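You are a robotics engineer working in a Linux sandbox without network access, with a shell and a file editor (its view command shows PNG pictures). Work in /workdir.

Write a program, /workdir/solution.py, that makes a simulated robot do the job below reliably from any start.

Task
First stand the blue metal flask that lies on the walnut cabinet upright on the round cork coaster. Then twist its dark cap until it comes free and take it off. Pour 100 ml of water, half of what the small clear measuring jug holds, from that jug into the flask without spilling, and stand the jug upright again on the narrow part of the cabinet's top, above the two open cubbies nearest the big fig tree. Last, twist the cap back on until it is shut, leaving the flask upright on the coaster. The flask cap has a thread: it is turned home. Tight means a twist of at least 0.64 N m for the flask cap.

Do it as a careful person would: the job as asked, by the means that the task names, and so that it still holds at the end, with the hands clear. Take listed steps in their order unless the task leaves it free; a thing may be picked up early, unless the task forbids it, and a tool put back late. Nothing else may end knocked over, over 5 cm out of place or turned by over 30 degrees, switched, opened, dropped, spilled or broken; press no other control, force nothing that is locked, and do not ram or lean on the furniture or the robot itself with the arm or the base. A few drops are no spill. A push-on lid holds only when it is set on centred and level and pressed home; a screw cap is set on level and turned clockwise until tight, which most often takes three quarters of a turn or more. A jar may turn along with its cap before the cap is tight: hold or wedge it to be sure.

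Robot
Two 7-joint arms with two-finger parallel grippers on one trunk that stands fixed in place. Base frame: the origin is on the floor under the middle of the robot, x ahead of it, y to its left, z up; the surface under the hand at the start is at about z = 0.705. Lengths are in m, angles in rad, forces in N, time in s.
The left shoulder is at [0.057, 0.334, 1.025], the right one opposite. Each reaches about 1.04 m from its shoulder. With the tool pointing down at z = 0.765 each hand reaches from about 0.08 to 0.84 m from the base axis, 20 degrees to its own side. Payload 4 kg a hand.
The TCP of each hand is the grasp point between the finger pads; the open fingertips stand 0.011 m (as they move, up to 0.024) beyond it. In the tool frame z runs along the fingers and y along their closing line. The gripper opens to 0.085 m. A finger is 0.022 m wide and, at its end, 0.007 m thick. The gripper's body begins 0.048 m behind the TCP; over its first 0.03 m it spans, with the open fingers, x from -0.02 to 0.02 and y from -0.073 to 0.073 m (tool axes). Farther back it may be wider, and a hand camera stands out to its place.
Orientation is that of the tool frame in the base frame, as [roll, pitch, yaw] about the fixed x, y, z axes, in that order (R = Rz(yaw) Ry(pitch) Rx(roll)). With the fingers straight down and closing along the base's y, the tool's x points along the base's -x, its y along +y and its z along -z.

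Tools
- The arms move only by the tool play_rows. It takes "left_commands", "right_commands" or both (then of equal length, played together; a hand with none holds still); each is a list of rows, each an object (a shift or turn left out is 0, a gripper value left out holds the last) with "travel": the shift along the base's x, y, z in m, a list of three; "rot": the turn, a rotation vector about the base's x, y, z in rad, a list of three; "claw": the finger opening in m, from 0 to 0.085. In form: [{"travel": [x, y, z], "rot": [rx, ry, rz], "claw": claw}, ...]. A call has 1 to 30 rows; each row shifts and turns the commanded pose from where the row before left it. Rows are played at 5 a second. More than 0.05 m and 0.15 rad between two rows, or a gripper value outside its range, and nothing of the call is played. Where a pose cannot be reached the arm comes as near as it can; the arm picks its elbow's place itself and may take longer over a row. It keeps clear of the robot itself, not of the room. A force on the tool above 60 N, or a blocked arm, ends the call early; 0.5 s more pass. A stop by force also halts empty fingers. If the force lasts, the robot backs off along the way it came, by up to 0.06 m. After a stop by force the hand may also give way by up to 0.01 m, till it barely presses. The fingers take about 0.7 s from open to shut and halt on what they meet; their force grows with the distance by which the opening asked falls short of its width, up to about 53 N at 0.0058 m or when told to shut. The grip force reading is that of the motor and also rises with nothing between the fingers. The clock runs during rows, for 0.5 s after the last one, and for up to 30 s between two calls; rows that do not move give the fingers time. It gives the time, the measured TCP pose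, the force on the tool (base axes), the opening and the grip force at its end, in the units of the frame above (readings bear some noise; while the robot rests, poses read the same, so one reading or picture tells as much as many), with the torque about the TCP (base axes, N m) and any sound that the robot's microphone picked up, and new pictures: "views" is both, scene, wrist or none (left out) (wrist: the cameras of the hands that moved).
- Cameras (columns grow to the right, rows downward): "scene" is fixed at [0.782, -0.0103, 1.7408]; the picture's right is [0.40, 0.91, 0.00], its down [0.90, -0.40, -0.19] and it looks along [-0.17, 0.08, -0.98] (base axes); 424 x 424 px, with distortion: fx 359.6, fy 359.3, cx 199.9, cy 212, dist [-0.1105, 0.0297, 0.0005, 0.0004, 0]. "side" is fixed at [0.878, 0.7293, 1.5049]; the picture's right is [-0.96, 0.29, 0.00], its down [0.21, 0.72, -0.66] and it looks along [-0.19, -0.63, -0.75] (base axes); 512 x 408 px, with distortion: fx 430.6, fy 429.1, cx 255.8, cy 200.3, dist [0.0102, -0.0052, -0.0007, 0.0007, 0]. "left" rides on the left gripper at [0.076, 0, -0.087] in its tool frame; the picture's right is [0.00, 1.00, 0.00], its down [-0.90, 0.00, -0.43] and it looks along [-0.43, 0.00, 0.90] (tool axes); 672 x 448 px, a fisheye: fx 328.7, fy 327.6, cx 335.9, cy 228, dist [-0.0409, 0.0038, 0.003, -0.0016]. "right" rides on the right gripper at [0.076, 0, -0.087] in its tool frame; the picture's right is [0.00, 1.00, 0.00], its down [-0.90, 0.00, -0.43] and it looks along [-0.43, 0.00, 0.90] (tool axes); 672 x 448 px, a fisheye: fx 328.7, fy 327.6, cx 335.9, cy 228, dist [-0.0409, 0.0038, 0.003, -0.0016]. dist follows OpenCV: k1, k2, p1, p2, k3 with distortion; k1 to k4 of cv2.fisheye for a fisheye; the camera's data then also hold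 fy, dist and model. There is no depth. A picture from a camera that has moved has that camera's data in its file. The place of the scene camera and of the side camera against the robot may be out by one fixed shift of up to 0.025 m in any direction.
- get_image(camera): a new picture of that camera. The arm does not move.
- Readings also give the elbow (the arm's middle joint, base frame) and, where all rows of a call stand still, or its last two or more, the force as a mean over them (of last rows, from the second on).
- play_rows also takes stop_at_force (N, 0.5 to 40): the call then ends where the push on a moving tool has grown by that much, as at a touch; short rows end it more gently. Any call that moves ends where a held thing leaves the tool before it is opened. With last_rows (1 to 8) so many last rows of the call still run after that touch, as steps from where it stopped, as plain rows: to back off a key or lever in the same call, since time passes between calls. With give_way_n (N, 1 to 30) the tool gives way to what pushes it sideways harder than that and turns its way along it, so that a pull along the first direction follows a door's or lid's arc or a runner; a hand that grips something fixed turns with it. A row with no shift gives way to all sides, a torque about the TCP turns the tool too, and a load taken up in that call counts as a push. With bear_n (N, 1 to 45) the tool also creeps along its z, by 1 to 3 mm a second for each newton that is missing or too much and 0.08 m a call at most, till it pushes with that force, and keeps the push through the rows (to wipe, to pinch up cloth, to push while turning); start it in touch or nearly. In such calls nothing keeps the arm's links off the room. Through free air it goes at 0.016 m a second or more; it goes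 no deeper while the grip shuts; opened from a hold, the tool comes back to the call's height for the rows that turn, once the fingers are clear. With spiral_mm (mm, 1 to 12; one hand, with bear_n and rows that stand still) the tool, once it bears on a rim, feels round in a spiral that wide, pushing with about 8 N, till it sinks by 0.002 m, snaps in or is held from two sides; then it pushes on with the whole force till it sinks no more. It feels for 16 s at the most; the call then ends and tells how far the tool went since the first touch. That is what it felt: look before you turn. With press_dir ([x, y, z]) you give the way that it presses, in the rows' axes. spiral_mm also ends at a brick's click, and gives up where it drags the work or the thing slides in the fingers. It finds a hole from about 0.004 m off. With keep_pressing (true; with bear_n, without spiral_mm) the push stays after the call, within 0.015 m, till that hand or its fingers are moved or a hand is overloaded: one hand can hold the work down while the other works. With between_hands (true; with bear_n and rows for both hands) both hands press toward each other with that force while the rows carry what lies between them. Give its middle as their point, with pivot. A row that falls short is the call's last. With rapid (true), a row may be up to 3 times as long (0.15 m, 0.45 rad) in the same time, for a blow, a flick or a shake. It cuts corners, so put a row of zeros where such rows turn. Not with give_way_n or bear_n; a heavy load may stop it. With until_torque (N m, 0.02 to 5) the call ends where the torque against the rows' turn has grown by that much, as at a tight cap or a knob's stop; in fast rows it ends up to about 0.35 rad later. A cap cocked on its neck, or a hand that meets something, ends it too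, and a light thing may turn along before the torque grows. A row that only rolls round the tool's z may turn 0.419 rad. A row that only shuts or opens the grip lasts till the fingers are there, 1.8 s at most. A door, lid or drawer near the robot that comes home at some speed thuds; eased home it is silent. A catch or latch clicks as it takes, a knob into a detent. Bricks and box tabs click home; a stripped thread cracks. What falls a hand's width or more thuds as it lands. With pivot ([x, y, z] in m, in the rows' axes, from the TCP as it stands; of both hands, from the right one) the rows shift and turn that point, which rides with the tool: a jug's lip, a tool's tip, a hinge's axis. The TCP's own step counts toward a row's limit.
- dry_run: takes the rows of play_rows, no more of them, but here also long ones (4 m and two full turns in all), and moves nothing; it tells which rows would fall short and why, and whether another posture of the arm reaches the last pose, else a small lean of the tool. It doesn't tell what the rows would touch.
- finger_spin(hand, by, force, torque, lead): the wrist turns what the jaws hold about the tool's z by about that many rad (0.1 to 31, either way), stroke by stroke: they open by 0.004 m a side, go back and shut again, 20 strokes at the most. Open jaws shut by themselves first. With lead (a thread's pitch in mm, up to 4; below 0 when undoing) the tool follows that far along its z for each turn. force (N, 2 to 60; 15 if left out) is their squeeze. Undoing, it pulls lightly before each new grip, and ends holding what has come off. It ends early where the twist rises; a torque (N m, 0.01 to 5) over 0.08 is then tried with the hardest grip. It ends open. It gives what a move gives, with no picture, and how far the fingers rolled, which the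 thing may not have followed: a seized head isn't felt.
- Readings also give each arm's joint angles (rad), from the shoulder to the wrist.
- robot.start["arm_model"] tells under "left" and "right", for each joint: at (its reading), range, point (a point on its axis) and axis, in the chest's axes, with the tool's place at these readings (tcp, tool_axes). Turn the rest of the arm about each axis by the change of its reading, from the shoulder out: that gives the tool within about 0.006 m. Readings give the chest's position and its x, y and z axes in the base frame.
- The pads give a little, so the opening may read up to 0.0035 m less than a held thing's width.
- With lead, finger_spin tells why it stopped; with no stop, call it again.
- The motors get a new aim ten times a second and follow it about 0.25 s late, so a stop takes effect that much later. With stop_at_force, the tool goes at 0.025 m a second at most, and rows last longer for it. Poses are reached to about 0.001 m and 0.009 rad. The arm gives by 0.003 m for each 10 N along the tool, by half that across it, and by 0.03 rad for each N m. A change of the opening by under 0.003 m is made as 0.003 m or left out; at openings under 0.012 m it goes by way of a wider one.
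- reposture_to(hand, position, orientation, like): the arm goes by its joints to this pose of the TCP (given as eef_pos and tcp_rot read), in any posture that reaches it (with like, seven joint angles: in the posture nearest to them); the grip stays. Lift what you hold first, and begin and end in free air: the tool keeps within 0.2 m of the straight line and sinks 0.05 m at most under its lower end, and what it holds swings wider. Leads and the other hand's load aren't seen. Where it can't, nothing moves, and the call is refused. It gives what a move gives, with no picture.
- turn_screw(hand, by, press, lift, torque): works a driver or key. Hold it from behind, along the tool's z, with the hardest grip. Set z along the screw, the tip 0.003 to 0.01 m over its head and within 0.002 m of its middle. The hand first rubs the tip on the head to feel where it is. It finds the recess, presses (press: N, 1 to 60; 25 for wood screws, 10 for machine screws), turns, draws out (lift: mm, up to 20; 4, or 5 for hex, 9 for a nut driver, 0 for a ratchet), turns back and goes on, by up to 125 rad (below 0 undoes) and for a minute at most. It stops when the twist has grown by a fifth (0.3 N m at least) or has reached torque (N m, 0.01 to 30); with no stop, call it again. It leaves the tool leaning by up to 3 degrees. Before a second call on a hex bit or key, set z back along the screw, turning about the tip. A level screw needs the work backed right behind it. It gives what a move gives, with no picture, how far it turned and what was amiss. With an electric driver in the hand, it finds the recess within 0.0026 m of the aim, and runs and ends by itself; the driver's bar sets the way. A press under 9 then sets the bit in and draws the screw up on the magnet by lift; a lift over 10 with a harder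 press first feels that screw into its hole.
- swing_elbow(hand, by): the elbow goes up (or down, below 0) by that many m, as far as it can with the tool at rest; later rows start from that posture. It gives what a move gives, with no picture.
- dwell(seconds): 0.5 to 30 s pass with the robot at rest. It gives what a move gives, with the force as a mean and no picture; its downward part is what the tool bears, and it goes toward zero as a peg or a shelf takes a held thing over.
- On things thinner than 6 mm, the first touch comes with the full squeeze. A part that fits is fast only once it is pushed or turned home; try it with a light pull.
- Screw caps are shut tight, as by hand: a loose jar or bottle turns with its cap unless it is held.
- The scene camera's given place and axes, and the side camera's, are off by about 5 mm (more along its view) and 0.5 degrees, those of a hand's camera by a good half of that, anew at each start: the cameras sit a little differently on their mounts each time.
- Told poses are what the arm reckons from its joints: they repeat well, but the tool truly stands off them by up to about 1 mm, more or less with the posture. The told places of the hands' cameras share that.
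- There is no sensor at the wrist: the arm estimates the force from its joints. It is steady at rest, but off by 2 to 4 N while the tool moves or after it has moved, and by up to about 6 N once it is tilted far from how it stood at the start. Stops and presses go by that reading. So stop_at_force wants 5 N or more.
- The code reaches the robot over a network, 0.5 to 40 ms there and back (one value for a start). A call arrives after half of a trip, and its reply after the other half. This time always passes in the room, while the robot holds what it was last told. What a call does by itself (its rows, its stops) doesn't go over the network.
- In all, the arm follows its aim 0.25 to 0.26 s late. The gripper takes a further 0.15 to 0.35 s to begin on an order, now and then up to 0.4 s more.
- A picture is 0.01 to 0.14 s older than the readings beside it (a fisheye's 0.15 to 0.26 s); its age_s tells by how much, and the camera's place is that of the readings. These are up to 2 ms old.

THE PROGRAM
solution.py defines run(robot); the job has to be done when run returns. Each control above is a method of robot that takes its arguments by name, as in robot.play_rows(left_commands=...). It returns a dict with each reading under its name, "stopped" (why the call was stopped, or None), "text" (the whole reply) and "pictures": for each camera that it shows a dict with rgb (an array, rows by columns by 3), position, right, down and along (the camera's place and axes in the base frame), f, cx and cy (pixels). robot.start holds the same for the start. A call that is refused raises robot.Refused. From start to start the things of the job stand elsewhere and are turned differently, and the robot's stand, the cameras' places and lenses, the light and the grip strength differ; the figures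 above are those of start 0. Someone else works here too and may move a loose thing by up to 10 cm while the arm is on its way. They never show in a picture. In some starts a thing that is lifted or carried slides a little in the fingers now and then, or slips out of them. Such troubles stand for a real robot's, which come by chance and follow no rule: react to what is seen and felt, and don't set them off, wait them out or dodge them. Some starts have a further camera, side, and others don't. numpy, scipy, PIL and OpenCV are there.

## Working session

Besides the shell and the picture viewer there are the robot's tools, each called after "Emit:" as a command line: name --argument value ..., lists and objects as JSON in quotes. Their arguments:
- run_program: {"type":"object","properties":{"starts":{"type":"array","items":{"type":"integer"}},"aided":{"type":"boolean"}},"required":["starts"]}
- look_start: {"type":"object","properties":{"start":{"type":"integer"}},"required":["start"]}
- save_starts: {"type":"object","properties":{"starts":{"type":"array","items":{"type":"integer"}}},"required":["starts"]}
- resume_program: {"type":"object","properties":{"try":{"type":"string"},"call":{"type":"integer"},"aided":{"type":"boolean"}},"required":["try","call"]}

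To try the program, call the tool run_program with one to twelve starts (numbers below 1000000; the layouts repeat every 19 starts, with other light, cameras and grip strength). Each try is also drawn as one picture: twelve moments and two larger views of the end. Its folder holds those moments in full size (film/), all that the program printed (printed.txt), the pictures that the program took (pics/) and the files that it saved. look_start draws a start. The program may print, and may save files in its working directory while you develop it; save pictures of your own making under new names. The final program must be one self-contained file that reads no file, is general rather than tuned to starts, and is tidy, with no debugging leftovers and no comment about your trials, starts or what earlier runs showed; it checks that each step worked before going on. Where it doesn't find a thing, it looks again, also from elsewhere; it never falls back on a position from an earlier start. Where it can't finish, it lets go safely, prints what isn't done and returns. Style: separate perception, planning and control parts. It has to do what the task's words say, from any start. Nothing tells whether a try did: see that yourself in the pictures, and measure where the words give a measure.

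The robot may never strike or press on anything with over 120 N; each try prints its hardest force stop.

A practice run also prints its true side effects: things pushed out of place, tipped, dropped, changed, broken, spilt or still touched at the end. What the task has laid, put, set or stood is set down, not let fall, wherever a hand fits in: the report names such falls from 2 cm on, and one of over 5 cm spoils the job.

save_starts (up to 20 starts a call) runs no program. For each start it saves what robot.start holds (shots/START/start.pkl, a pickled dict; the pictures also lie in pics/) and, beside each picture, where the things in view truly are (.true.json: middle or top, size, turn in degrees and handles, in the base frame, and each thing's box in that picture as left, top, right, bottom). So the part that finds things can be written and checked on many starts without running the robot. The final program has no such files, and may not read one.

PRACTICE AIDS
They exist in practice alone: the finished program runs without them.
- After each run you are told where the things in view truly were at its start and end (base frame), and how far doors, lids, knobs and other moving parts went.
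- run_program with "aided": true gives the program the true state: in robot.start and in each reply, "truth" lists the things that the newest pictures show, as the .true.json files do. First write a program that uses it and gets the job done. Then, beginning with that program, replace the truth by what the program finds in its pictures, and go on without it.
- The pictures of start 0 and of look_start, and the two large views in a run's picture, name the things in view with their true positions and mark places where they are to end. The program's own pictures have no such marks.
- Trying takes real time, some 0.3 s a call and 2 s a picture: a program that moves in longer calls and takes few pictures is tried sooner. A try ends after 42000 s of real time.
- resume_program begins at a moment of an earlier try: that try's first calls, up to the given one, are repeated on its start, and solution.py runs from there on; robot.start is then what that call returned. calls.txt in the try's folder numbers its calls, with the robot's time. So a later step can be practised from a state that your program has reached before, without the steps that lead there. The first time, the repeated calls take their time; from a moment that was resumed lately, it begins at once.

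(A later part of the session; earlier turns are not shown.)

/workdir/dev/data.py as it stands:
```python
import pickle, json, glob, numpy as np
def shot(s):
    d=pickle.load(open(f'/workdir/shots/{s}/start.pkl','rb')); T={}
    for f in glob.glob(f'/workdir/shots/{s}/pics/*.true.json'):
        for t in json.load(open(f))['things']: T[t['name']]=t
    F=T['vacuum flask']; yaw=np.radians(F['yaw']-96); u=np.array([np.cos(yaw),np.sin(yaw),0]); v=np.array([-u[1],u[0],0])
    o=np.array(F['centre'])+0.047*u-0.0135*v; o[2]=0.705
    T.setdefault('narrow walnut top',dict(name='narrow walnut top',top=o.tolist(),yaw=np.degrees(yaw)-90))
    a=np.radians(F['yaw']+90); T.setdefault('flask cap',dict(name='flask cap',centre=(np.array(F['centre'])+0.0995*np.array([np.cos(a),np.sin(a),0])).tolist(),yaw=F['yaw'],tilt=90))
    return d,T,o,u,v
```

```bash
cd /workdir && cat src/22_shapes* src/25_eyes*
```

```text
# ----------------------------------------------------------------------------------------------
# Perception: colours, and the edges that each thing shows to eyes (n, 3) in its own frame
# ----------------------------------------------------------------------------------------------

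def shares(rgb):
    """Each colour's share of the brightness: red, green, blue."""
    return np.moveaxis((rgb + 3) / (rgb.sum(-1, keepdims=True) + 9), -1, 0)


def is_blue(rgb):
    red, green, blue = shares(rgb)
    return (blue - red > 0.10) & (blue > green)


def is_warm(rgb):
    red, green, blue = shares(rgb)
    return (red - blue > 0.025) & (red > green - 0.01)


def is_cork(rgb):
    red, _, blue = shares(rgb)
    return is_warm(rgb) & (red - blue > 0.08)


def is_blue_or_black(rgb):
    return is_blue(rgb) | ~is_cork(rgb) & (rgb.max(-1) < 80)


def is_pale(rgb):
    return np.ptp(shares(rgb), axis=0) < 0.10


def bluer(inside, outside):
    return contrast(inside, outside) * np.clip(0.2 + (shares(inside)[2] - shares(outside)[2]) / 0.05, 0, 1)


def blue_inside(inside, outside):
    return bluer(inside, outside) * is_blue(inside)


def blue_outside(inside, outside):
    return darker(inside, outside) * is_blue(outside)


def warmer(inside, outside):
    (r0, _, b0), (r1, _, b1) = shares(inside), shares(outside)
    return contrast(inside, outside) * np.clip((r0 - b0 - r1 + b1) / 0.05, 0, 1)


def brighter(inside, outside):
    return np.maximum(rise(inside, outside).mean(-1), 0) / 0.3


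def darker(inside, outside):
    return np.maximum(-rise(inside, outside).min(-1), 0) / 0.3


def cork(inside, outside):
    return np.maximum(rise(inside, outside)[..., 0], 0) / 0.4 * is_warm(inside)


def hazier(inside, outside):
    """Clear plastic and water lift the weakest colour of what lies behind them."""
    weakest = (rgb.min(-1, keepdims=True) for rgb in (inside, outside))
    return np.maximum(rise(*weakest)[..., 0], 0) / 0.12


def clearer(inside, outside):
    return hazier(outside, inside)


def straight(cue, corners, spacing, across):
    """Edges from corner to corner; their outer side lies to the right when seen against across."""
    corners = np.array(corners, float)
    for a, b in zip(corners, corners[1:]):
        n = max(3, int(np.linalg.norm(b - a) / spacing))
        yield Edge(cue, a + np.outer(fractions(n), b - a), b - a, np.cross(b - a, across))


class Cone:
    """An upright round body as seen from eyes: its two flanks, and the near and far arcs of its cross sections."""

    def __init__(self, eyes, foot_radius, flare=0.0):
        self.radius, self.flare = foot_radius, flare
        x, y, self.height = eyes.T[..., None]
        self.toward, self.away = np.arctan2(y, x), np.hypot(x, y)
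        self.grazing = (foot_radius + flare * self.height) / self.away

    def flanks(self, cue, low, high, n):
        z = low + (high - low) * fractions(n)
        for side in (1, -1):
            out = ring(1, 0, self.toward + side * np.arccos(np.clip(self.grazing, -1, 1)) + 0 * z)
            yield Edge(cue, (self.radius + self.flare * z)[:, None] * out + z[:, None] * UP, UP + self.flare * out, out,
                       np.abs(self.grazing) < 0.95)

    def arc(self, cue, z, n, far=False, end=0, radius=None, visible=True):
        """With end = 1 or -1 the arc bounds the body above or below; else its outer side is away from the axis."""
        angles = self.toward + around(n)
        out = ring(1, 0, angles)
        return Edge(cue, ring(radius or self.radius + self.flare * z, z, angles), np.cross(UP, out),
                    end * UP + 0.05 * out if end else out, visible & ((np.cos(around(n)) < self.grazing) == far))


# One half of the open gripper as its camera sees it, in mm in the tool frame.
FINGER_LINES = [[(10.9, 0.6, -50.2), (11.2, 7.8, -48.5), (11.2, 14.9, -48.5)],
                [(17.0, 21.1, -58.3), (16.4, 30.1, -47.7)], [(-10.8, 42.6, -23.4), (-10.4, 42.6, 10.9)],
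                [(-11.2, 42.7, 10.9), (6.0, 42.1, 10.8)], [(10.1, 42.6, 9.5), (10.1, 49.7, 10.2)],
                [(7.2, 56.0, 0.3), (7.2, 56.1, -21.7)], [(7.0, 62.9, -31.2), (7.4, 68.6, -32.9)],
                [(11.9, 74.2, -40.5), (11.8, 71.6, -61.3)], [(11.5, 43.8, 7.6), (11.6, 43.8, -24.4)]]


def finger_edges(eyes):
    for line, side in itertools.product(FINGER_LINES, (1, -1)):
        yield from straight(contrast, np.array(line) * [1e-3, side * 1e-3, 1e-3], 0.002, (side, 0, 0))


def cabinet_edges(eyes):
    """In the frame whose x points to the wall and whose y runs left along it."""
    d, l = Cabinet.HALF_DEPTH, Cabinet.HALF_LENGTH
    for edge in straight(warmer, [(d, -l - 0.2, 0), (d, l, 0), (-d, l, 0), (-d, -l, 0), (-d - 0.3, -l, 0)], 0.012, UP):
        edge.visible = (eyes - edge.points[0]) @ unit(edge.out[0])[:, None] < 0.01
        yield edge


def coaster_edges(eyes):
    """The origin is the middle of its upper face."""
    cone = Cone(eyes, COASTER_R - 0.0003)
    yield cone.arc(cork, 0.0, 72, far=True)
    yield cone.arc(cork, -0.0014, 72)


def cap_edges(eyes, base=0.0):
    """Its top is black; its open end is a blue ring."""
    cone, top = Cone(eyes, FLASK_R - 0.0006), base + CAP_H - 0.0003
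    above, below = cone.height > top + 0.08 * cone.away, cone.height < -0.3 * cone.away
    yield from cone.flanks(bluer, base + 0.003, top - 0.003, 6)
    yield cone.arc(darker, top, 48, far=True, end=1, visible=above)
    yield cone.arc(darker, top - 0.0023, 48, visible=above)
    yield cone.arc(contrast, top, 24, end=1, visible=~above)
    if not base:
        yield cone.arc(bluer, 0.0, 32, end=-1, visible=~below)
        yield cone.arc(blue_outside, top - 0.0023, 24, end=-1, visible=~above & ~below)
        yield cone.arc(blue_inside, 0.0, 48, far=True, end=-1, visible=below)
        yield cone.arc(blue_outside, 0.0, 48, radius=CAP_BORE_R, visible=below)


def flask_edges(eyes, capped, on_side):
    """On its side it shows the bright ring round its foot, which tells its ends apart."""
    cone = Cone(eyes, FLASK_R - 0.0003)
    if on_side:
        yield cone.arc(brighter, 0.0, 48, end=-1, radius=FLASK_R - 0.002)
    yield from cone.flanks(bluer, 0.012, SHOULDER_H - 0.003, 24)
    yield cone.arc(bluer, 0.0093, 32, end=-1, visible=cone.height > 0)
    yield cone.arc(darker, 0.0093, 32, end=-1, visible=cone.height <= 0)
    if capped:
        yield from cap_edges(eyes, FLASK_H - CAP_H)
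    else:
        above = cone.height > MOUTH_H + 0.03
        yield cone.arc(bluer, SHOULDER_H, 36, end=1)
        yield cone.arc(brighter, MOUTH_H, 28, far=True, end=1, radius=NECK_R, visible=above)
        for far in (False, True):
            yield cone.arc(darker, MOUTH_H, 28, far, radius=BORE_R, visible=above)


def rim_edge():
    """The jug's rim: a circle drawn out to a rounded spout."""
    radius, spout, angles = JUG_RIM_R + 0.002, 0.012, np.linspace(0, 2 * np.pi, 721)
    middle = JUG_LIP[0] + 0.001 - spout
    hull = np.where(middle * np.cos(angles)[:, None] + spout > radius,
                    ring(spout, JUG_H, angles) + [middle, 0, 0], ring(radius, JUG_H, angles))
    lengths = np.cumsum([0, *np.linalg.norm(np.diff(hull, axis=0), axis=1)])
    *points, outward = (np.interp(fractions(64) * lengths[-1], lengths, column) for column in (*hull.T, angles))
    return Edge(hazier, np.stack(points, -1), ring(1, 0, outward + np.pi / 2), ring(1, 0, outward))


def handle_edges(eyes):
    """The two sides of the jug's handle, a bent bar of oval section."""
    bend = np.linspace(0.2, np.pi / 2, 5)
    path = np.concatenate([np.linspace((-0.064, 0, 0.134), (-0.076, 0, 0.134), 3),
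                           np.stack([-0.0785 - 0.0175 * np.sin(bend), 0 * bend, 0.1165 + 0.0175 * np.cos(bend)], 1),
                           np.linspace((-0.096, 0, 0.108), (-0.0934, 0, 0.036), 12)])
    along = unit(np.gradient(path, axis=0))
    half_axes = np.stack([0.004 * np.cross(along, [0, 1, 0]), 0 * along + [0, 0.0112, 0]])
    out = unit(np.cross(along, eyes[:, None] - path))
    offset = np.einsum("enk,knj->enj", unit(np.einsum("enj,knj->enk", out, half_axes)), half_axes)
    return [Edge(hazier, path + side * offset, along, side * out) for side in (1, -1)]


def jug_edges(eyes, water, up):
    """water: the height of its surface on the jug's axis; up: the vertical in the jug's frame."""
    wall = Cone(eyes, JUG_FOOT_R, JUG_FLARE)
    yield rim_edge()
    yield from handle_edges(eyes)
    yield from wall.flanks(hazier, 0.01, JUG_H - 0.025, 14)
    yield wall.arc(hazier, JUG_FLOOR, 40, end=-1, radius=inner_radius(JUG_FLOOR), visible=wall.height > 0)
    in_sight = (up[:, 2:] > 0.95) & (wall.height > 0.06)
    through_wall = in_sight & (wall.height < 0.03 + 1.2 * wall.away)
    for far, cue, visible in ((True, hazier, in_sight), (False, clearer, through_wall)):
        edge = wall.arc(cue, water[:, None], 44, far, radius=inner_radius(water.mean()), visible=visible)
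        edge.points = edge.points - (edge.points[..., :2] @ (up[:, :2] / np.maximum(up[:, 2:], 0.9))[..., None]) * UP
        yield edge
# ----------------------------------------------------------------------------------------------
# Perception: finding and following the things
# ----------------------------------------------------------------------------------------------

FIXED = 1e-6


def lying(thing, middle, yaw):
    """The flask or its cap lying on the top, with its upper end toward this bearing."""
    axis = level(yaw)
    place = pose(middle - LENGTHS[thing] / 2 * axis, np.column_stack([-UP, np.cross(UP, axis), axis]))
    return at_height(place, TOP_Z + FLASK_R)


def resting(foot, world):
    """An upright flask here, on the coaster or beside it."""
    raised = world.coaster is not None and span(foot, world.seat) < COASTER_R
    return at_height(pose(foot), TOP_Z + raised * COASTER_H)


def settled(thing, place, world):
    """A measured pose, brought to rest on the top."""
    if lies(place):
        return lying(thing, middle_of(thing, place), bearing(place[:3, 2]))
    if thing == "flask":
        return resting(middle_of(thing, place), world)
    if not stands(place):
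        return turned_over(settled(thing, turned_over(place), world))
    yaw = bearing(place[:3, 0]) if thing == "jug" else 0.0
    return at_height(standing(place[:3, 3], yaw), TOP_Z + (thing == "coaster") * COASTER_H)


def attitudes(thing, spot):
    """The ways in which the jug or the cap may rest on this spot."""
    foot = at_height(pose(spot), TOP_Z)
    if thing == "jug":
        return [standing(foot[:3, 3], yaw) for yaw in around(18)]
    return [foot, turned_over(foot), *(lying(thing, spot, yaw) for yaw in around(14))]


def end_for_end(thing, place):
    """The cap or the lying flask the other way round, which shows nearly the same outline."""
    if thing == "cap":
        return turned_over(place)
    return lying(thing, apply(place, (FLASK_H / 2 + 0.009) * UP), bearing(-place[:3, 2]))


def clears_hand(thing, places, tool):
    """Whether a held thing at these places keeps out of the hand's camera and palm."""
    front = apply(tool, [(0.095, 0, -0.085), (0.065, 0, -0.085), (0.02, 0, -0.048), (-0.02, 0, -0.048)])
    centres, radii = apply(places, SHAPES[thing][:, :3]), SHAPES[thing][:, 3:]
    return (np.linalg.norm(centres[..., None, :] - front, axis=-1) > radii - 0.007).all((-2, -1))


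def rough_cabinet(views):
    """The pose of the top, with its front to the robot, whose outline best matches what the views show as wood."""
    step, half, middle = 0.01, 110, np.array([0.6, 0.0, TOP_Z])
    steps = np.arange(-half, half + 1)
    points = middle + step * np.stack(np.meshgrid(steps, steps, 0), -1)[:, :, 0]
    votes = (view.shows(points) * np.where(is_warm(view.colours(view.project(points))), 1, -2) for view in views)
    wood = np.clip(sum(votes), -1, 1).astype(np.float32)
    back, left = np.meshgrid(np.arange(-0.45, 0.27, step), np.arange(-0.54, 0.41, step))
    flat = Cabinet(np.eye(4))
    inside = flat.margin(flat.point(back, left))
    template = (np.sign(inside) * (np.abs(inside) < 0.08)).astype(np.float32)
    matches = []
    for yaw in range(-90, 91, 2):
        turned = cv2.warpAffine(wood, cv2.getRotationMatrix2D((half, half), yaw, 1), wood.shape)
        _, score, _, (column, row) = cv2.minMaxLoc(cv2.matchTemplate(turned, template, cv2.TM_CCORR))
        shift = ((column - half) * step - back[0, 0], (row - half) * step - left[0, 0], 0)
        matches.append((score, standing(middle, rad(yaw)) @ pose(shift)))
    return max(matches, key=lambda match: match[0])[1]


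def fit_cabinet(views, place, shift):
    return Fit(views, lambda values: (cabinet_edges, nudged(place, values)), (shift, shift, FIXED, FIXED, FIXED, shift))


class Eyes:
    """Calibrates the cameras, and finds the cabinet and the things in their pictures."""

    STEP, MENISCUS = 0.01, 0.0011
    FAINT, ENOUGH, SURE = 0.33, 0.46, 0.62

    def __init__(self, robot, arms):
        self.robot, self.arms, self.water = robot, arms, 0.03
        self.pictures, self.taken_at = dict(robot.start["pictures"]), 0
        scene = self.pictures["scene"]
        axes = np.column_stack([scene[axis] for axis in ("right", "down", "along")])
        self.scene = pose(scene["position"], Rotation.from_matrix(axes).as_matrix())
        self.mounts = {}
        for hand in HANDS:
            view = View(self.pictures[hand], CAMERA_MOUNT)
            self.mounts[hand] = self.aligned(view, finger_edges, np.eye(4), (0.002, 0.002, 0.0035), 0.004)

    @staticmethod
    def aligned(view, shape, place, shifts, turns):
        """The camera's true pose, from a shape whose place is known."""
        fit = Fit([view], lambda values: (shape, nudged(place, values, view.place)), (*shifts, turns, turns, turns))
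        return place @ inverse(fit.pose) @ view.place if fit.score > 0.3 else view.place

    def calls(self):
        return sum(arm.calls for arm in self.arms.values())

    def views(self, cameras, world=None, thing=None):
        """Views for finding this thing; the pictures serve until an arm is told anything."""
        if self.taken_at != self.calls():
            self.arms[HANDS[0]].wait(0.5)
            self.pictures, self.taken_at = {}, self.calls()
        for camera in cameras:
            if camera not in self.pictures:
                self.pictures[camera] = self.robot.get_image(camera=camera)["pictures"][camera]
        opaque = {arm: arm.grip for arm in self.arms.values() if arm.grip and arm.grip.thing not in (thing, "jug")}
        blocks = [arm_bodies(arm.chain, arm.q, arm.opening, opaque.get(arm)) for arm in self.arms.values()]
        blocks += [moved_balls(getattr(world, name), SHAPES[name]) for name in ("flask", "cap")
                   if world and name != thing and getattr(world, name) is not None]
        places = {"scene": self.scene, **{hand: arm.pose @ self.mounts[hand] for hand, arm in self.arms.items()}}
        close = [hand for hand, arm in self.arms.items() if arm.grip and arm.grip.thing == thing != "jug"]
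        return [View(self.pictures[c], places[c], np.concatenate(blocks), 3 if c in close else 1) for c in cameras]

    def cabinet(self):
        """Finds the top, and with it corrects the place of the scene camera."""
        scene, *hands = views = self.views(["scene", *HANDS])
        fit = fit_cabinet(hands, rough_cabinet(views), 0.017)
        if fit.score < self.FAINT:
            return None
        self.scene = self.aligned(scene, cabinet_edges, fit.pose, (0.015, 0.015, 0.015), 0.006)
        return Cabinet(fit.pose)

    def refine(self, world):
        """Measures the top anew from close by, and corrects the scene camera by it and by the things on it."""
        scene, *hands = self.views(["scene", *HANDS])
        world.cabinet = Cabinet(fit_cabinet(hands, world.cabinet.frame, 0.004).pose)

        def edges(eyes):
            parts = [(cabinet_edges, world.cabinet.frame)]
            for thing in ("coaster", "flask", "jug"):
                places = np.tile(getattr(world, thing), (len(eyes), 1, 1))
                parts.append((self.shape(thing, world, np.full(len(eyes), self.water), places), places[0]))
            return [edge.moved(place) for shape, place in parts for edge in shape(apply(inverse(place), eyes))]
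        self.scene = self.aligned(scene, edges, np.eye(4), (0.015, 0.015, 0.015), 0.006)

    @staticmethod
    def shape(thing, world, water, poses):
        return {"coaster": coaster_edges, "cap": cap_edges,
                "flask": lambda eyes: flask_edges(eyes, world.capped, poses[:, 2, 2].min() < 0.7),
                "jug": lambda eyes: jug_edges(eyes, water, poses[:, 2, :3])}[thing]

    def fit(self, thing, world, views, place, spreads, centre=None):
        """The thing's pose near this place; for the jug, a seventh value moves the water in it."""
        def model(values):
            poses = nudged(place, values, centre)
            return self.shape(thing, world, self.water + values[:, 6], poses), poses
        return Fit(views, model, (*spreads, 0.007 if thing == "jug" else FIXED))

    def fit_on_top(self, thing, world, views, place):
        middle = middle_of(thing, place) if lies(place) else place[:3, 3]
        yaw = 0.15 if thing == "jug" or lies(place) else FIXED
        return self.fit(thing, world, views, place, (0.007, 0.007, 0.0008, 0.002, 0.002, yaw), pose(middle))

    def hypotheses(self, thing, world, views, near):
        """Places on the top, anywhere or near a pose, at which the pictures show the thing's colour."""
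        spots = world.cabinet.spots(0.03, step=self.STEP)
        if near is not None:
            spots = spots[span(spots, near[:3, 3]) < (0.25 if thing == "flask" else 0.14)]
        taken = posts_of(world.but(cap=None)) + (0, 0, 0.02, 0) if thing == "cap" else world.cabinet.clutter
        x, y, radius, _ = taken.T
        spots = spots[(np.hypot(spots[:, :1] - x, spots[:, 1:2] - y) > radius).all(1)]

        def coloured(test, *points):
            votes = [view.shows(p) * (2 * test(view.colours(view.project(p))) - 1) for view in views for p in points]
            return np.sum(votes, 0) > 0.5 * np.sum(np.abs(votes), 0)

        def faced(test, height):
            return spots[coloured(test, *(spots + offset for offset in ring(0.02, height, around(5))))]
        if thing == "coaster":
            return [pose(spot + COASTER_H * UP) for spot in faced(is_cork, COASTER_H)]
        if thing == "jug":
            return [pose(spot) for spot in faced(is_pale, self.water)]
        if thing == "cap":
            return [place for spot in faced(is_blue_or_black, CAP_H) for place in attitudes(thing, spot)]
        probes = (spots + z * UP for z in (0.08, 0.11, 0.14, 0.16))
        places = [resting(spot, world) for spot in spots[coloured(is_blue, *probes)]]
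        middles = spots + FLASK_R * UP
        middles = middles[coloured(is_blue, middles)]
        for yaw in around(36):
            probes = (middles + offset * level(yaw) for offset in (-0.08, -0.05, 0.03, 0.06, 0.09))
            places += [lying(thing, middle, yaw) for middle in middles[coloured(is_blue, *probes)]]
        return places

    def likeliest(self, thing, world, views, places, step):
        """The few of these places, which lie about a step apart, at which the pictures look most like the thing."""
        places, chosen = np.array(places), []
        total, count = np.zeros((2, len(places)))
        for view, first in itertools.product(views, range(0, len(places), 200)):
            part = places[first:first + 200]
            outline = Outline(view, self.shape(thing, world, np.full(len(part), self.water), part), part)
            width = 0.7 * step * view.focal[0] / np.median(np.linalg.norm(part[:, :3, 3] - view.place[:3, 3], axis=1))
            responses = outline.responses(np.zeros(1), max(width, 1.5))[..., 0]
            total[first:first + 200] += (np.tanh(responses) * outline.shown).sum(1)
            count[first:first + 200] += outline.shown.sum(1)
        for place in places[np.argsort(-total / (count + 20))]:
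            if all(differs(place, earlier, 2.5 * step, 40 * step) for earlier in chosen):
                chosen.append(place)
            if len(chosen) == 6:
                break
        return chosen

    def locate(self, thing, world, camera, anywhere=False):
        """Where a thing stands or lies on the top, or None if this camera does not show it well enough."""
        views, known = self.views([camera], world, thing), getattr(world, thing)

        def unmoved(fit):
            return known is not None and not differs(fit.pose, known, 0.015, 0.2)

        def merit(fit):
            return (fit.score + 0.1 * unmoved(fit)) * (fit.count >= 35)

        def best_fit(fits, places):
            fits = fits + [self.fit_on_top(thing, world, views, place) for place in places]
            return max(fits, key=merit, default=None)
        fit = best_fit([], [] if known is None else [known])
        if not fit or merit(fit) < self.SURE:
            places = self.hypotheses(thing, world, views, None if anywhere else known)
            fit = best_fit([fit] if fit else [], self.likeliest(thing, world, views, places, self.STEP))
            if fit and thing in ("jug", "cap"):
                fit = best_fit([fit], attitudes(thing, middle_of(thing, fit.pose)))
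        if fit and (thing == "cap" or lies(fit.pose)):
            ends = fit, self.fit_on_top(thing, world, views, end_for_end(thing, fit.pose))
            fit = max(ends, key=lambda end: end.evidence + 8 * unmoved(end))
        if not fit or merit(fit) < self.ENOUGH:
            return None
        return settled(thing, self.fit_on_top(thing, world, views, settled(thing, fit.pose, world)).pose, world)

    def distance(self, camera, place):
        eye = self.scene if camera == "scene" else self.arms[camera].pose @ self.mounts[camera]
        return gap(eye, place)[0]

    def capped(self, world, cameras):
        """Whether the standing flask looks more as if its cap were on it than off."""
        def evidence(capped):
            views = (self.views([camera], world, "flask") for camera in cameras)
            return sum(self.fit_on_top("flask", world.but(capped=capped), view, world.flask).evidence for view in views)
        return evidence(True) > evidence(False)

    def gauge(self, world, camera):
        """The water (ml) in the standing jug, or None if its level does not show."""
        fit = self.fit_on_top("jug", world, self.views([camera], world, "jug"), world.jug)
        if fit.score < self.FAINT or fit.errors[6] > 0.0015:
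            return None
        self.water += fit.values[6]
        return volume_to(self.water - self.MENISCUS)

    def track(self, thing, world, arm, cameras):
        """The pose of a held thing, which may have slid along the finger pads, or None.

        The cap shows little of its tilt, and a flask that is held low shows neither end; these are not measured.
        """
        views, unslid = self.views(cameras, world, thing), arm.pose @ inverse(arm.grip.unslid.tool)
        swing = 0.005 if thing == "cap" else 0.05
        sink = FIXED if arm.grip.unslid in HOLD_GRIPS else 0.005
        closing = arm.pose[:3, 1]
        across = unit(np.cross(closing, arm.held[:3, 2]))
        pads = pose(arm.pose[:3, 3], np.column_stack([across, closing, np.cross(across, closing)]))
        steps = itertools.product(range(-4, 5), range(-10, 6), range(-8, 9))
        grid = nudged(arm.held, np.array([(0.005 * x, 0, sink * z, 0, swing * a, 0) for x, z, a in steps]), pads)
        slid = self.likeliest(thing, world, views, grid[clears_hand(thing, grid, arm.pose)], 0.005)
        spreads = (0.004, 0.001, 0.8 * sink, 0.003, swing, 0.03 if thing == "jug" else FIXED)
        fits = [self.fit(thing, world, views, place, spreads, pads) for place in (arm.held, unslid, *slid)]
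        fit = max(fits, key=lambda fit: (clears_hand(thing, fit.pose, arm.pose), fit.evidence + 4 * (fit is fits[0])))
        return fit.pose if fit.score > self.FAINT else None
```

```bash
cd /workdir && cat src/20_views* && cat build.sh dev/mocks.sh && cat dev/mock.py
```

```text
# ----------------------------------------------------------------------------------------------
# Perception: pictures, and fitting the outline of a known shape to them
# ----------------------------------------------------------------------------------------------

class View:
    """A picture, the pose of its camera, and balls that may hide things from it."""

    def __init__(self, picture, place, blocks=np.zeros((0, 4)), shrink=1):
        self.place = place
        self.blocks = blocks[np.linalg.norm(blocks[:, :3] - place[:3, 3], axis=1) > blocks[:, 3] + 0.01]
        self.focal, self.centre = np.array([[picture["f"], picture["fy"]], [picture["cx"], picture["cy"]]]) / shrink
        self.dist, self.fisheye = picture["dist"], picture["model"] == "fisheye"
        smooth = cv2.GaussianBlur(np.asarray(picture["rgb"], np.float32), (0, 0), 0.8 * shrink)
        self.rgb = smooth[::shrink, ::shrink].copy()

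    def project(self, points):
        x, y, z = np.moveaxis((points - self.place[:3, 3]) @ self.place[:3, :3], -1, 0)
        k = self.dist
        if self.fisheye:
            r = np.hypot(x, y) + 1e-12
            angle = np.minimum(np.arctan2(r, z), 1.5)
            scale = angle * np.polyval([*k[::-1], 1], angle ** 2) / r
            u, v = x * scale, y * scale
        else:
            a, b = np.clip([x, y] / np.maximum(z, 1e-6), -1.2, 1.2)
            r2 = a * a + b * b
            scale = np.polyval([k[4], k[1], k[0], 1], r2) + 2 * (k[2] * b + k[3] * a)
            u, v = a * scale + k[3] * r2, b * scale + k[2] * r2
        return np.stack([u, v], -1) * self.focal + self.centre

    def colours(self, pixels):
        flat = np.asarray(pixels, np.float32).reshape(-1, 2)
        rows = np.resize(flat, (len(flat) // 512 + 1, 512, 2))
        found = cv2.remap(self.rgb, rows, None, cv2.INTER_LINEAR, borderMode=cv2.BORDER_REPLICATE)
        return found.reshape(-1, 3)[:len(flat)].reshape(*pixels.shape[:-1], 3)

    def shows(self, points):
        """Whether points lie within the picture with nothing before them."""
        pixels = self.project(points)
        shown = ((pixels > 3) & (pixels < np.array(self.rgb.shape[1::-1]) - 4)).all(-1)
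        if self.fisheye:
            shown &= np.linalg.norm(pixels - self.centre, axis=-1) < 1.02 * self.focal[0]
        rays, centres = points - self.place[:3, 3], self.blocks[:, :3] - self.place[:3, 3]
        along = unit(rays) @ centres.T
        before = (along > 0) & (along < np.linalg.norm(rays, axis=-1)[..., None])
        return shown & ~(before & ((centres ** 2).sum(1) - along ** 2 < self.blocks[:, 3] ** 2)).any(-1)


class Edge:
    """Points of an edge with its direction and its outer side there, and the change of colour that marks it."""

    def __init__(self, cue, points, along, out, visible=True):
        self.cue, self.visible = cue, visible
        self.points, self.along, self.out = np.broadcast_arrays(points, along, out)

    def moved(self, T):
        turned = T[:3, :3].T
        return Edge(self.cue, apply(T, self.points), self.along @ turned, self.out @ turned, self.visible)


class Outline:
    """The edges of a shape as one view shows them, for a stack of poses."""

    def __init__(self, view, shape, poses):
        self.view, turned = view, np.swapaxes(poses[:, :3, :3], 1, 2)
        edges = list(shape((turned @ (view.place[:3, 3] - poses[:, :3, 3])[..., None])[..., 0]))
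        counts = [edge.points.shape[-2] for edge in edges]
        self.cues = [(edge.cue, slice(end - n, end)) for edge, n, end in zip(edges, counts, np.cumsum(counts))]
        points, along, out = (np.concatenate([getattr(edge, name) @ turned for edge in edges], 1)
                              for name in ("points", "along", "out"))
        points += poses[:, None, :3, 3]
        self.pixels = view.project(points)
        along, out = (view.project(points + 1e-3 * unit(d)) - self.pixels for d in (along, out))
        normals = unit(along[..., ::-1] * [1, -1] + 1e-9)
        self.normals = np.where((normals * out).sum(-1, keepdims=True) < 0, -normals, normals)
        visible = [np.broadcast_to(edge.visible, (len(poses), n)) for edge, n in zip(edges, counts)]
        self.shown = view.shows(points) & np.concatenate(visible, 1)

    def responses(self, offsets, width, poses=slice(None)):
        """How much the picture looks like each point's edge, at these offsets (px) across it."""
        pixels, normals = self.pixels[poses, :, None], self.normals[poses, :, None]
        inside, outside = (self.view.colours(pixels + normals * (offsets + d)[:, None]) for d in (-width, width))
        return np.concatenate([cue(inside[:, part], outside[:, part]) for cue, part in self.cues], 1)


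class Fit:
    """Seeks the parameters under which a shape's edges lie on those of the pictures.

    model maps a stack of parameters to the shape and its poses; spreads tell how far each may be off.
    """

    WIDTH, STEP = 1.5, 0.5

    def __init__(self, views, model, spreads, searches=(1.0, 0.3)):
        self.views, self.model, self.spreads = views, model, np.array(spreads, float)
        self.x, self.random = np.zeros(len(spreads)), np.random.default_rng(0)
        for scale in searches:
            self.search(scale)
        for _ in range(3):
            self.polish()
        self.values = self.x * self.spreads
        self.pose = model(self.values[None])[1][0]

    def measure(self, scale):
        """Offsets across the edges, the responses there, and how the parameters move each point across its edge."""
        shape, poses = self.model((self.x + np.vstack([0 * self.x, 0.02 * np.eye(len(self.x))])) * self.spreads)
        outlines = [Outline(view, shape, poses) for view in self.views]
        moves = [((o.pixels[1:] - o.pixels[0]) * o.normals[0]).sum(-1).T[o.shown[0]] for o in outlines]
        slopes = np.concatenate(moves) / 0.02
        reach = int(np.clip(2.5 * scale * np.linalg.norm(slopes, axis=1).max(initial=0), 3, 90))
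        offsets = np.arange(-reach, reach + self.STEP, self.STEP)
        responses = [o.responses(offsets, self.WIDTH, slice(1))[0, o.shown[0]] for o in outlines]
        return offsets, np.concatenate(responses), slopes

    def search(self, scale):
        """Tries many changes of the parameters on ever sharper responses, and keeps the best."""
        offsets, responses, slopes = self.measure(scale)
        seeds, rows = np.zeros((1, len(self.x))), np.arange(len(slopes))
        if not len(rows):
            return
        for spread in scale * np.array([1, 0.4, 0.16, 0.06]):
            blur = 0.25 * spread * np.median(np.linalg.norm(slopes, axis=1)) / self.STEP
            wide = ndimage.maximum_filter1d(np.tanh(responses), int(2 * blur) | 1, axis=1)
            wide = ndimage.gaussian_filter1d(wide, max(blur, 1.0), axis=1, mode="constant")
            changes = spread * self.random.normal(size=(1500, len(self.x)))
            tries = np.vstack([seeds, np.resize(seeds, changes.shape) + changes])
            columns = np.clip(np.rint((tries @ slopes.T - offsets[0]) / self.STEP).astype(int), 0, len(offsets) - 1)
            scores = wide[rows, columns].mean(1) - 0.004 * ((self.x + tries) ** 2).sum(1)
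            seeds = tries[np.argsort(-scores)[:25]]
        self.x = self.x + seeds[0]

    def polish(self):
        """Least squares on the edges found close by; also rates the fit."""
        offsets, responses, slopes = self.measure(0.0)
        step = np.zeros(len(self.x))
        for _ in range(4):
            near = responses * np.exp(-0.5 * ((offsets - (slopes @ step)[:, None]) / 2.0) ** 2)
            strength = near.max(1, initial=0)
            at_peak = np.abs(offsets - offsets[near.argmax(1), None]) < 1.6
            peak = np.maximum(responses - 0.6 * strength[:, None], 0) * at_peak
            found = peak @ offsets / (peak.sum(1) + 1e-9)
            support = np.tanh(strength) / (1 + ((found - slopes @ step) / 1.2) ** 4)
            weights = support ** 2 / 1.5 ** 2
            normal = slopes.T @ (weights[:, None] * slopes) + np.eye(len(step))
            step = np.linalg.solve(normal, slopes.T @ (weights * found) - self.x)
        self.x = self.x + step
        self.count, self.score, self.evidence = len(support), support.sum() / (len(support) + 10), (support - 0.3).sum()
        self.errors = np.sqrt(np.diag(np.linalg.inv(normal))) * self.spreads


def nudged(T, values, centre=None):
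    """A stack of poses: T shifted and turned by each row of six values, along and about the axes of centre."""
    centre = T if centre is None else centre
    moves = np.tile(np.eye(4), (len(values), 1, 1))
    moves[:, :3, 3], moves[:, :3, :3] = values[:, :3], Rotation.from_rotvec(values[:, 3:6]).as_matrix()
    return centre @ moves @ inverse(centre) @ T


def rise(inside, outside):
    """Step of each colour across an edge, against the brightness about it."""
    brightness = ndimage.uniform_filter1d((inside + outside).mean(-1, keepdims=True), 25, axis=-2) / 2
    return (inside - outside) / (brightness + 10)


def contrast(inside, outside):
    return np.linalg.norm(rise(inside, outside), axis=-1) / 0.4
#!/bin/bash
# build.sh [dev files..] : solution.py = src parts (+ dev parts)
cd /workdir; python3 - "$@" <<'P'
import sys,glob
parts=sorted(glob.glob('src/[0-9]*.py'))+sys.argv[1:]
open('solution.py','w').write('\n\n\n'.join(open(p).read().strip('\n') for p in parts).replace('Rotation\n\n\n#','Rotation\n\n#')+'\n')
P
python3 -m py_compile solution.py && wc -l solution.py
#!/bin/bash
# mocks.sh from to
export OMP_NUM_THREADS=1 OPENBLAS_NUM_THREADS=1; cd /workdir
python3 dev/mock.py $(seq $1 2 $2) > /tmp/s1.txt 2>&1 &
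python3 dev/mock.py $(seq $(($1+1)) 2 $2) > /tmp/s2.txt 2>&1; wait
cat /tmp/s1.txt /tmp/s2.txt | sort -n | cut -c1-${3:-330}
"""kinematic stand-in for the robot, to try the job's logic offline"""
import sys,io,contextlib,time,traceback; sys.path.insert(0,'/workdir/dev')
from data import shot
import glob
for f in sorted(glob.glob('/workdir/src/[0-9]*.py'))+['/workdir/dev/aided.py']: exec(compile(open(f).read(),f,'exec'))
class Eyes:
    def __init__(s,robot,arms): s.robot,s.arms,s.m=robot,arms,robot.r; robot.arms=arms; s.water=0.03
    def cabinet(s): return s.m.cab
    def refine(s,world): pass
    def locate(s,thing,world,camera,anywhere=False): return s.m.C if thing=='coaster' else settled(thing,s.m.P[thing],world)
    def distance(s,camera,place): return 0.3
    def track(s,thing,world,arm,cameras): return None
    def gauge(s,world,camera): return volume_to(s.water)
    def capped(s,world,cameras): return not differs(s.m.P['cap'],cap_seat(s.m.P['flask']),0.015,9)

class Refused(Exception): pass
import os; FAULT=int(os.environ.get('FAULT',0)); DROP=int(os.environ.get('DROP',0))
class Mock:
    Refused=Refused
    def __init__(s,k,rnd=None):
        d,T,o,u,v=shot(k); s.T=T; s.ch={h:Chain(d,h) for h in HANDS}; s.t=0
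        s.q={h:np.array(d[h+'_joint angles']) for h in HANDS}; s.aim={h:s.fk(h) for h in HANDS}; s.op={h:0.085 for h in HANDS}; s.held={h:None for h in HANDS}
        s.P={'flask':true_pose(T,'flask'),'jug':true_pose(T,'jug')}; s.C=true_pose(T,'coaster'); s.screw=0.0; s.cab=Cabinet(standing(o,bearing(u))); s.fault=FAULT; s.n=0; s.rnd=np.random.default_rng(k+1000*FAULT+77*DROP); s.dropped=False
        if rnd is not None:
            cab=Cabinet(standing(o,bearing(u)))
            while True:
                C=cab.point(rnd.uniform(-0.137,0.11),rnd.uniform(-0.3,-0.1)); J=cab.point(rnd.uniform(-0.12,0.12),rnd.uniform(-0.34,-0.18)); y=rnd.uniform(-np.pi,np.pi)
                H=J-0.1*level(y)
                if np.linalg.norm(C-J)>0.14 and np.linalg.norm(C-H)>0.075 and (H-o)@u<0.18 and (J+0.071*level(y)-o)@u<0.19: break
            s.C=pose(C+COASTER_H*UP); s.P['jug']=standing(J,y)
        s.P['cap']=cap_seat(s.P['flask']); s.start=dict(d,**s.reply()); s.start['pictures']={c:None for c in d['pictures']}
    def fk(s,h): return s.ch[h].forward(s.q[h][None])[0][0]
    def reply(s,stopped=None):
        r=dict(stopped=stopped,time_s=s.t,pictures={})
        for h in HANDS:
            T=s.fk(h); r.update({h+'_eef_pos':T[:3,3].round(4).tolist(),h+'_tcp_rot':Rotation.from_matrix(T[:3,:3]).as_euler('xyz').tolist(),h+'_joint angles':s.q[h].tolist(),h+'_opening':s.op[h],h+'_moment':[0,0,0],
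               h+'_force':[0,0,-8 if s.held[h] and s.held[h][0]=='cap' and s.screw<rad(450) and (T@s.held[h][1])[2,3]-s.P['cap'][2,3]>0.004 else 0]})
        F,J=s.P['flask'],s.P['jug']; jc=apply(J,(-0.0145,0,0.0725))
        r['truth']=[dict(name='vacuum flask',centre=apply(F,(0,0,0.1015)).round(4).tolist(),yaw=np.degrees(bearing(F[:3,2]))-90,tilt=np.degrees(lean(F))),dict(name='flask cap',centre=apply(s.P['cap'],(0,0,0.02)).round(4).tolist(),yaw=0,tilt=0),
            dict(name='coaster',centre=s.C[:3,3].tolist(),yaw=0,tilt=0),dict(name='measuring jug',centre=jc.round(4).tolist(),yaw=np.degrees(bearing(-J[:3,0])),tilt=np.degrees(lean(J)),foot_top_z=[J[2,3],0]),s.T['narrow walnut top']]
        return r
    def carry(s,h):
        if s.held[h]:
            n,G=s.held[h]; new=s.fk(h)@G
            if n=='cap' and (np.linalg.norm(new[:3,3]-cap_seat(s.P['flask'])[:3,3])<0.009 or s.screw<rad(450)):
                d=wrap(bearing(new[:3,0])-bearing(s.P['cap'][:3,0])); s.screw=min(s.screw+d,rad(460))
                if s.screw<rad(450): new=pose(cap_seat(s.P['flask'])[:3,3]+LEAD*s.screw*UP,new[:3,:3])
            if n=='flask' and s.screw<rad(450): s.P['cap']=new@inverse(s.P['flask'])@s.P['cap']
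            s.P[n]=new
    def play_rows(s,left_commands=None,right_commands=None,until_torque=None,**kw):
        h='left' if left_commands else 'right'; rows=left_commands or right_commands; assert len(rows)<=30
        for r in rows:
            tr,ro=np.array(r.get('travel',[0,0,0.])),np.array(r.get('rot',[0,0,0.])); assert np.linalg.norm(tr)<=0.05 and np.linalg.norm(ro)<=0.15,r
            s.aim[h]=pose(s.aim[h][:3,3]+tr,turn(*ro)@s.aim[h][:3,:3]); goal=s.aim[h]
            if s.held[h] and s.held[h][0]=='cap' and s.screw<rad(450): goal=shifted(goal,-max((goal@s.held[h][1])[2,3]-s.P['cap'][2,3]-0.002,0)*UP)
            q=s.q[h]; q=q-0.25*np.sign(q)*np.maximum(np.abs(q)-(s.ch[h].high-0.35),0); s.q[h]=s.ch[h].solve(q[None],goal,4)[0][0]; s.t+=0.2; s.carry(h)
            if until_torque and s.screw<0: s.aim[h]=s.fk(h); s.screw=0.0; return s.reply('torque')
            if s.fault and 'claw' not in r and not until_torque and s.rnd.random()<0.002:
                s.aim[h]=s.fk(h); kind=s.rnd.integers(3); print('FAULT',kind,s.held[h] and s.held[h][0])
                if kind==0: return s.reply('stopped: blocked')
                if kind==1 and s.held[h] and s.held[h][0]!='jug' and (s.held[h][0]=='flask' and s.screw<1 and lies(s.P['flask']) or s.held[h][0]=='cap' and s.screw>rad(449) and span(s.P['cap'][:3,3],s.P['flask'][:3,3])>0.08 and s.cab.margin(s.P['cap'][:3,3])>0.05):
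                    n=s.held[h][0]; s.held[h]=None; s.op[h]=0.0; s.P[n]=settled(n,s.P[n],World(s.cab))
                    if n=='flask': s.P['cap']=cap_seat(s.P[n])
                    return s.reply('lost')
            if DROP and not s.dropped and s.held[h] and s.held[h][0]=='cap' and s.screw>rad(449) and 0.06<span(s.P['cap'][:3,3],s.P['flask'][:3,3]) and s.rnd.random()<0.1:
                w=World(s.cab); w.flask,w.jug,w.coaster=s.P['flask'],s.P['jug'],s.C; sp=s.cab.spots(0.04,step=0.01); g=Room(w).clearance((sp+0.02*UP)[:,None],FLASK_R,False)
                sp=sp[(g>0.003)&(span(sp,w.seat)>0.085)&(span(sp,w.seat)<0.25)]; p=sp[s.rnd.integers(len(sp))]; s.P['cap']=pose(p); s.dropped=True
                print('DROP du dv',np.round([(p-w.seat)@s.cab.back,(p-w.seat)@s.cab.left],2)); s.held[h]=None; s.op[h]=0.0; s.aim[h]=s.fk(h); return s.reply('lost')
            if 'claw' in r:
                s.t+=1; s.op[h]=r['claw']; T=s.fk(h); p=T[:3,3]
                if r['claw']>0: s.held[h]=None; continue
                c,f,j=(apply(inverse(s.P[n]),p) for n in ('cap','flask','jug'))
                n,w=('cap',0.065) if np.hypot(*c[:2])<0.02 and 0<c[2]<0.04 else ('flask',0.065) if np.hypot(*f[:2])<0.02 and 0<f[2]<0.18 else ('jug',0.0072) if abs(np.hypot(*j[:2])-0.057)<0.008 else ('jug',0.01 if abs(T[:3,1]@s.P['jug'][:3,0])>0.7 else 0.021) if abs(j[0]+0.095)<0.012 and abs(j[1])<0.012 else (None,0)
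                s.op[h]=w; s.held[h]=n and (n,inverse(T)@s.P[n])
        s.t+=0.5; return s.reply()
    def reposture_to(s,hand,position,orientation,like):
        T=pose(position,Rotation.from_euler('xyz',orientation).as_matrix()); q,miss,_=s.ch[hand].solve(np.array([like]),T,6); assert miss[0]<2e-3
        s.q[hand]=q[0]; s.aim[hand]=T; s.t+=4; s.carry(hand); return s.reply()
    def dwell(s,seconds): s.t+=seconds; return s.reply()
    def get_image(s,camera): return s.reply()
if __name__=='__main__':
    import signal
    def late(*a): Job.wind_down2,Job.wind_down=Job.wind_down,lambda s:setattr(Job,'wind_down',Job.wind_down2); raise KeyboardInterrupt
    signal.signal(signal.SIGALRM,late)
    for a in sys.argv[1:]:
        if a=='-v': continue
        k=int(a); m=Mock(k%19,np.random.default_rng(k) if k>=19 else None); out=io.StringIO(); t0=time.time()
        signal.alarm(int(os.environ.get('LIMIT',100)))
        with contextlib.redirect_stdout(out):
            try: run(m)
            except KeyboardInterrupt: print('TIMEOUT',traceback.format_exc(-30)[:0])
            except Exception: print(traceback.format_exc())
        L=out.getvalue().splitlines()
        if '-v' in sys.argv: print('\n'.join(l[:170] for l in L))
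        J=m.P['jug'][:3,3]-m.cab.origin; print(k,'jug %.2f %.2f'%(J@m.cab.back,J@m.cab.left),'sim %.0f real %.0f repo %d'%(m.t,time.time()-t0,sum(' repo ' in l for l in L)),''.join(l.split()[1][:3]+l.split()[3][0]+' ' for l in L if l.startswith('STEP')),[l for l in L if not l.startswith(('  #','real','  look','STEP','  TEXT'))],flush=True)
```

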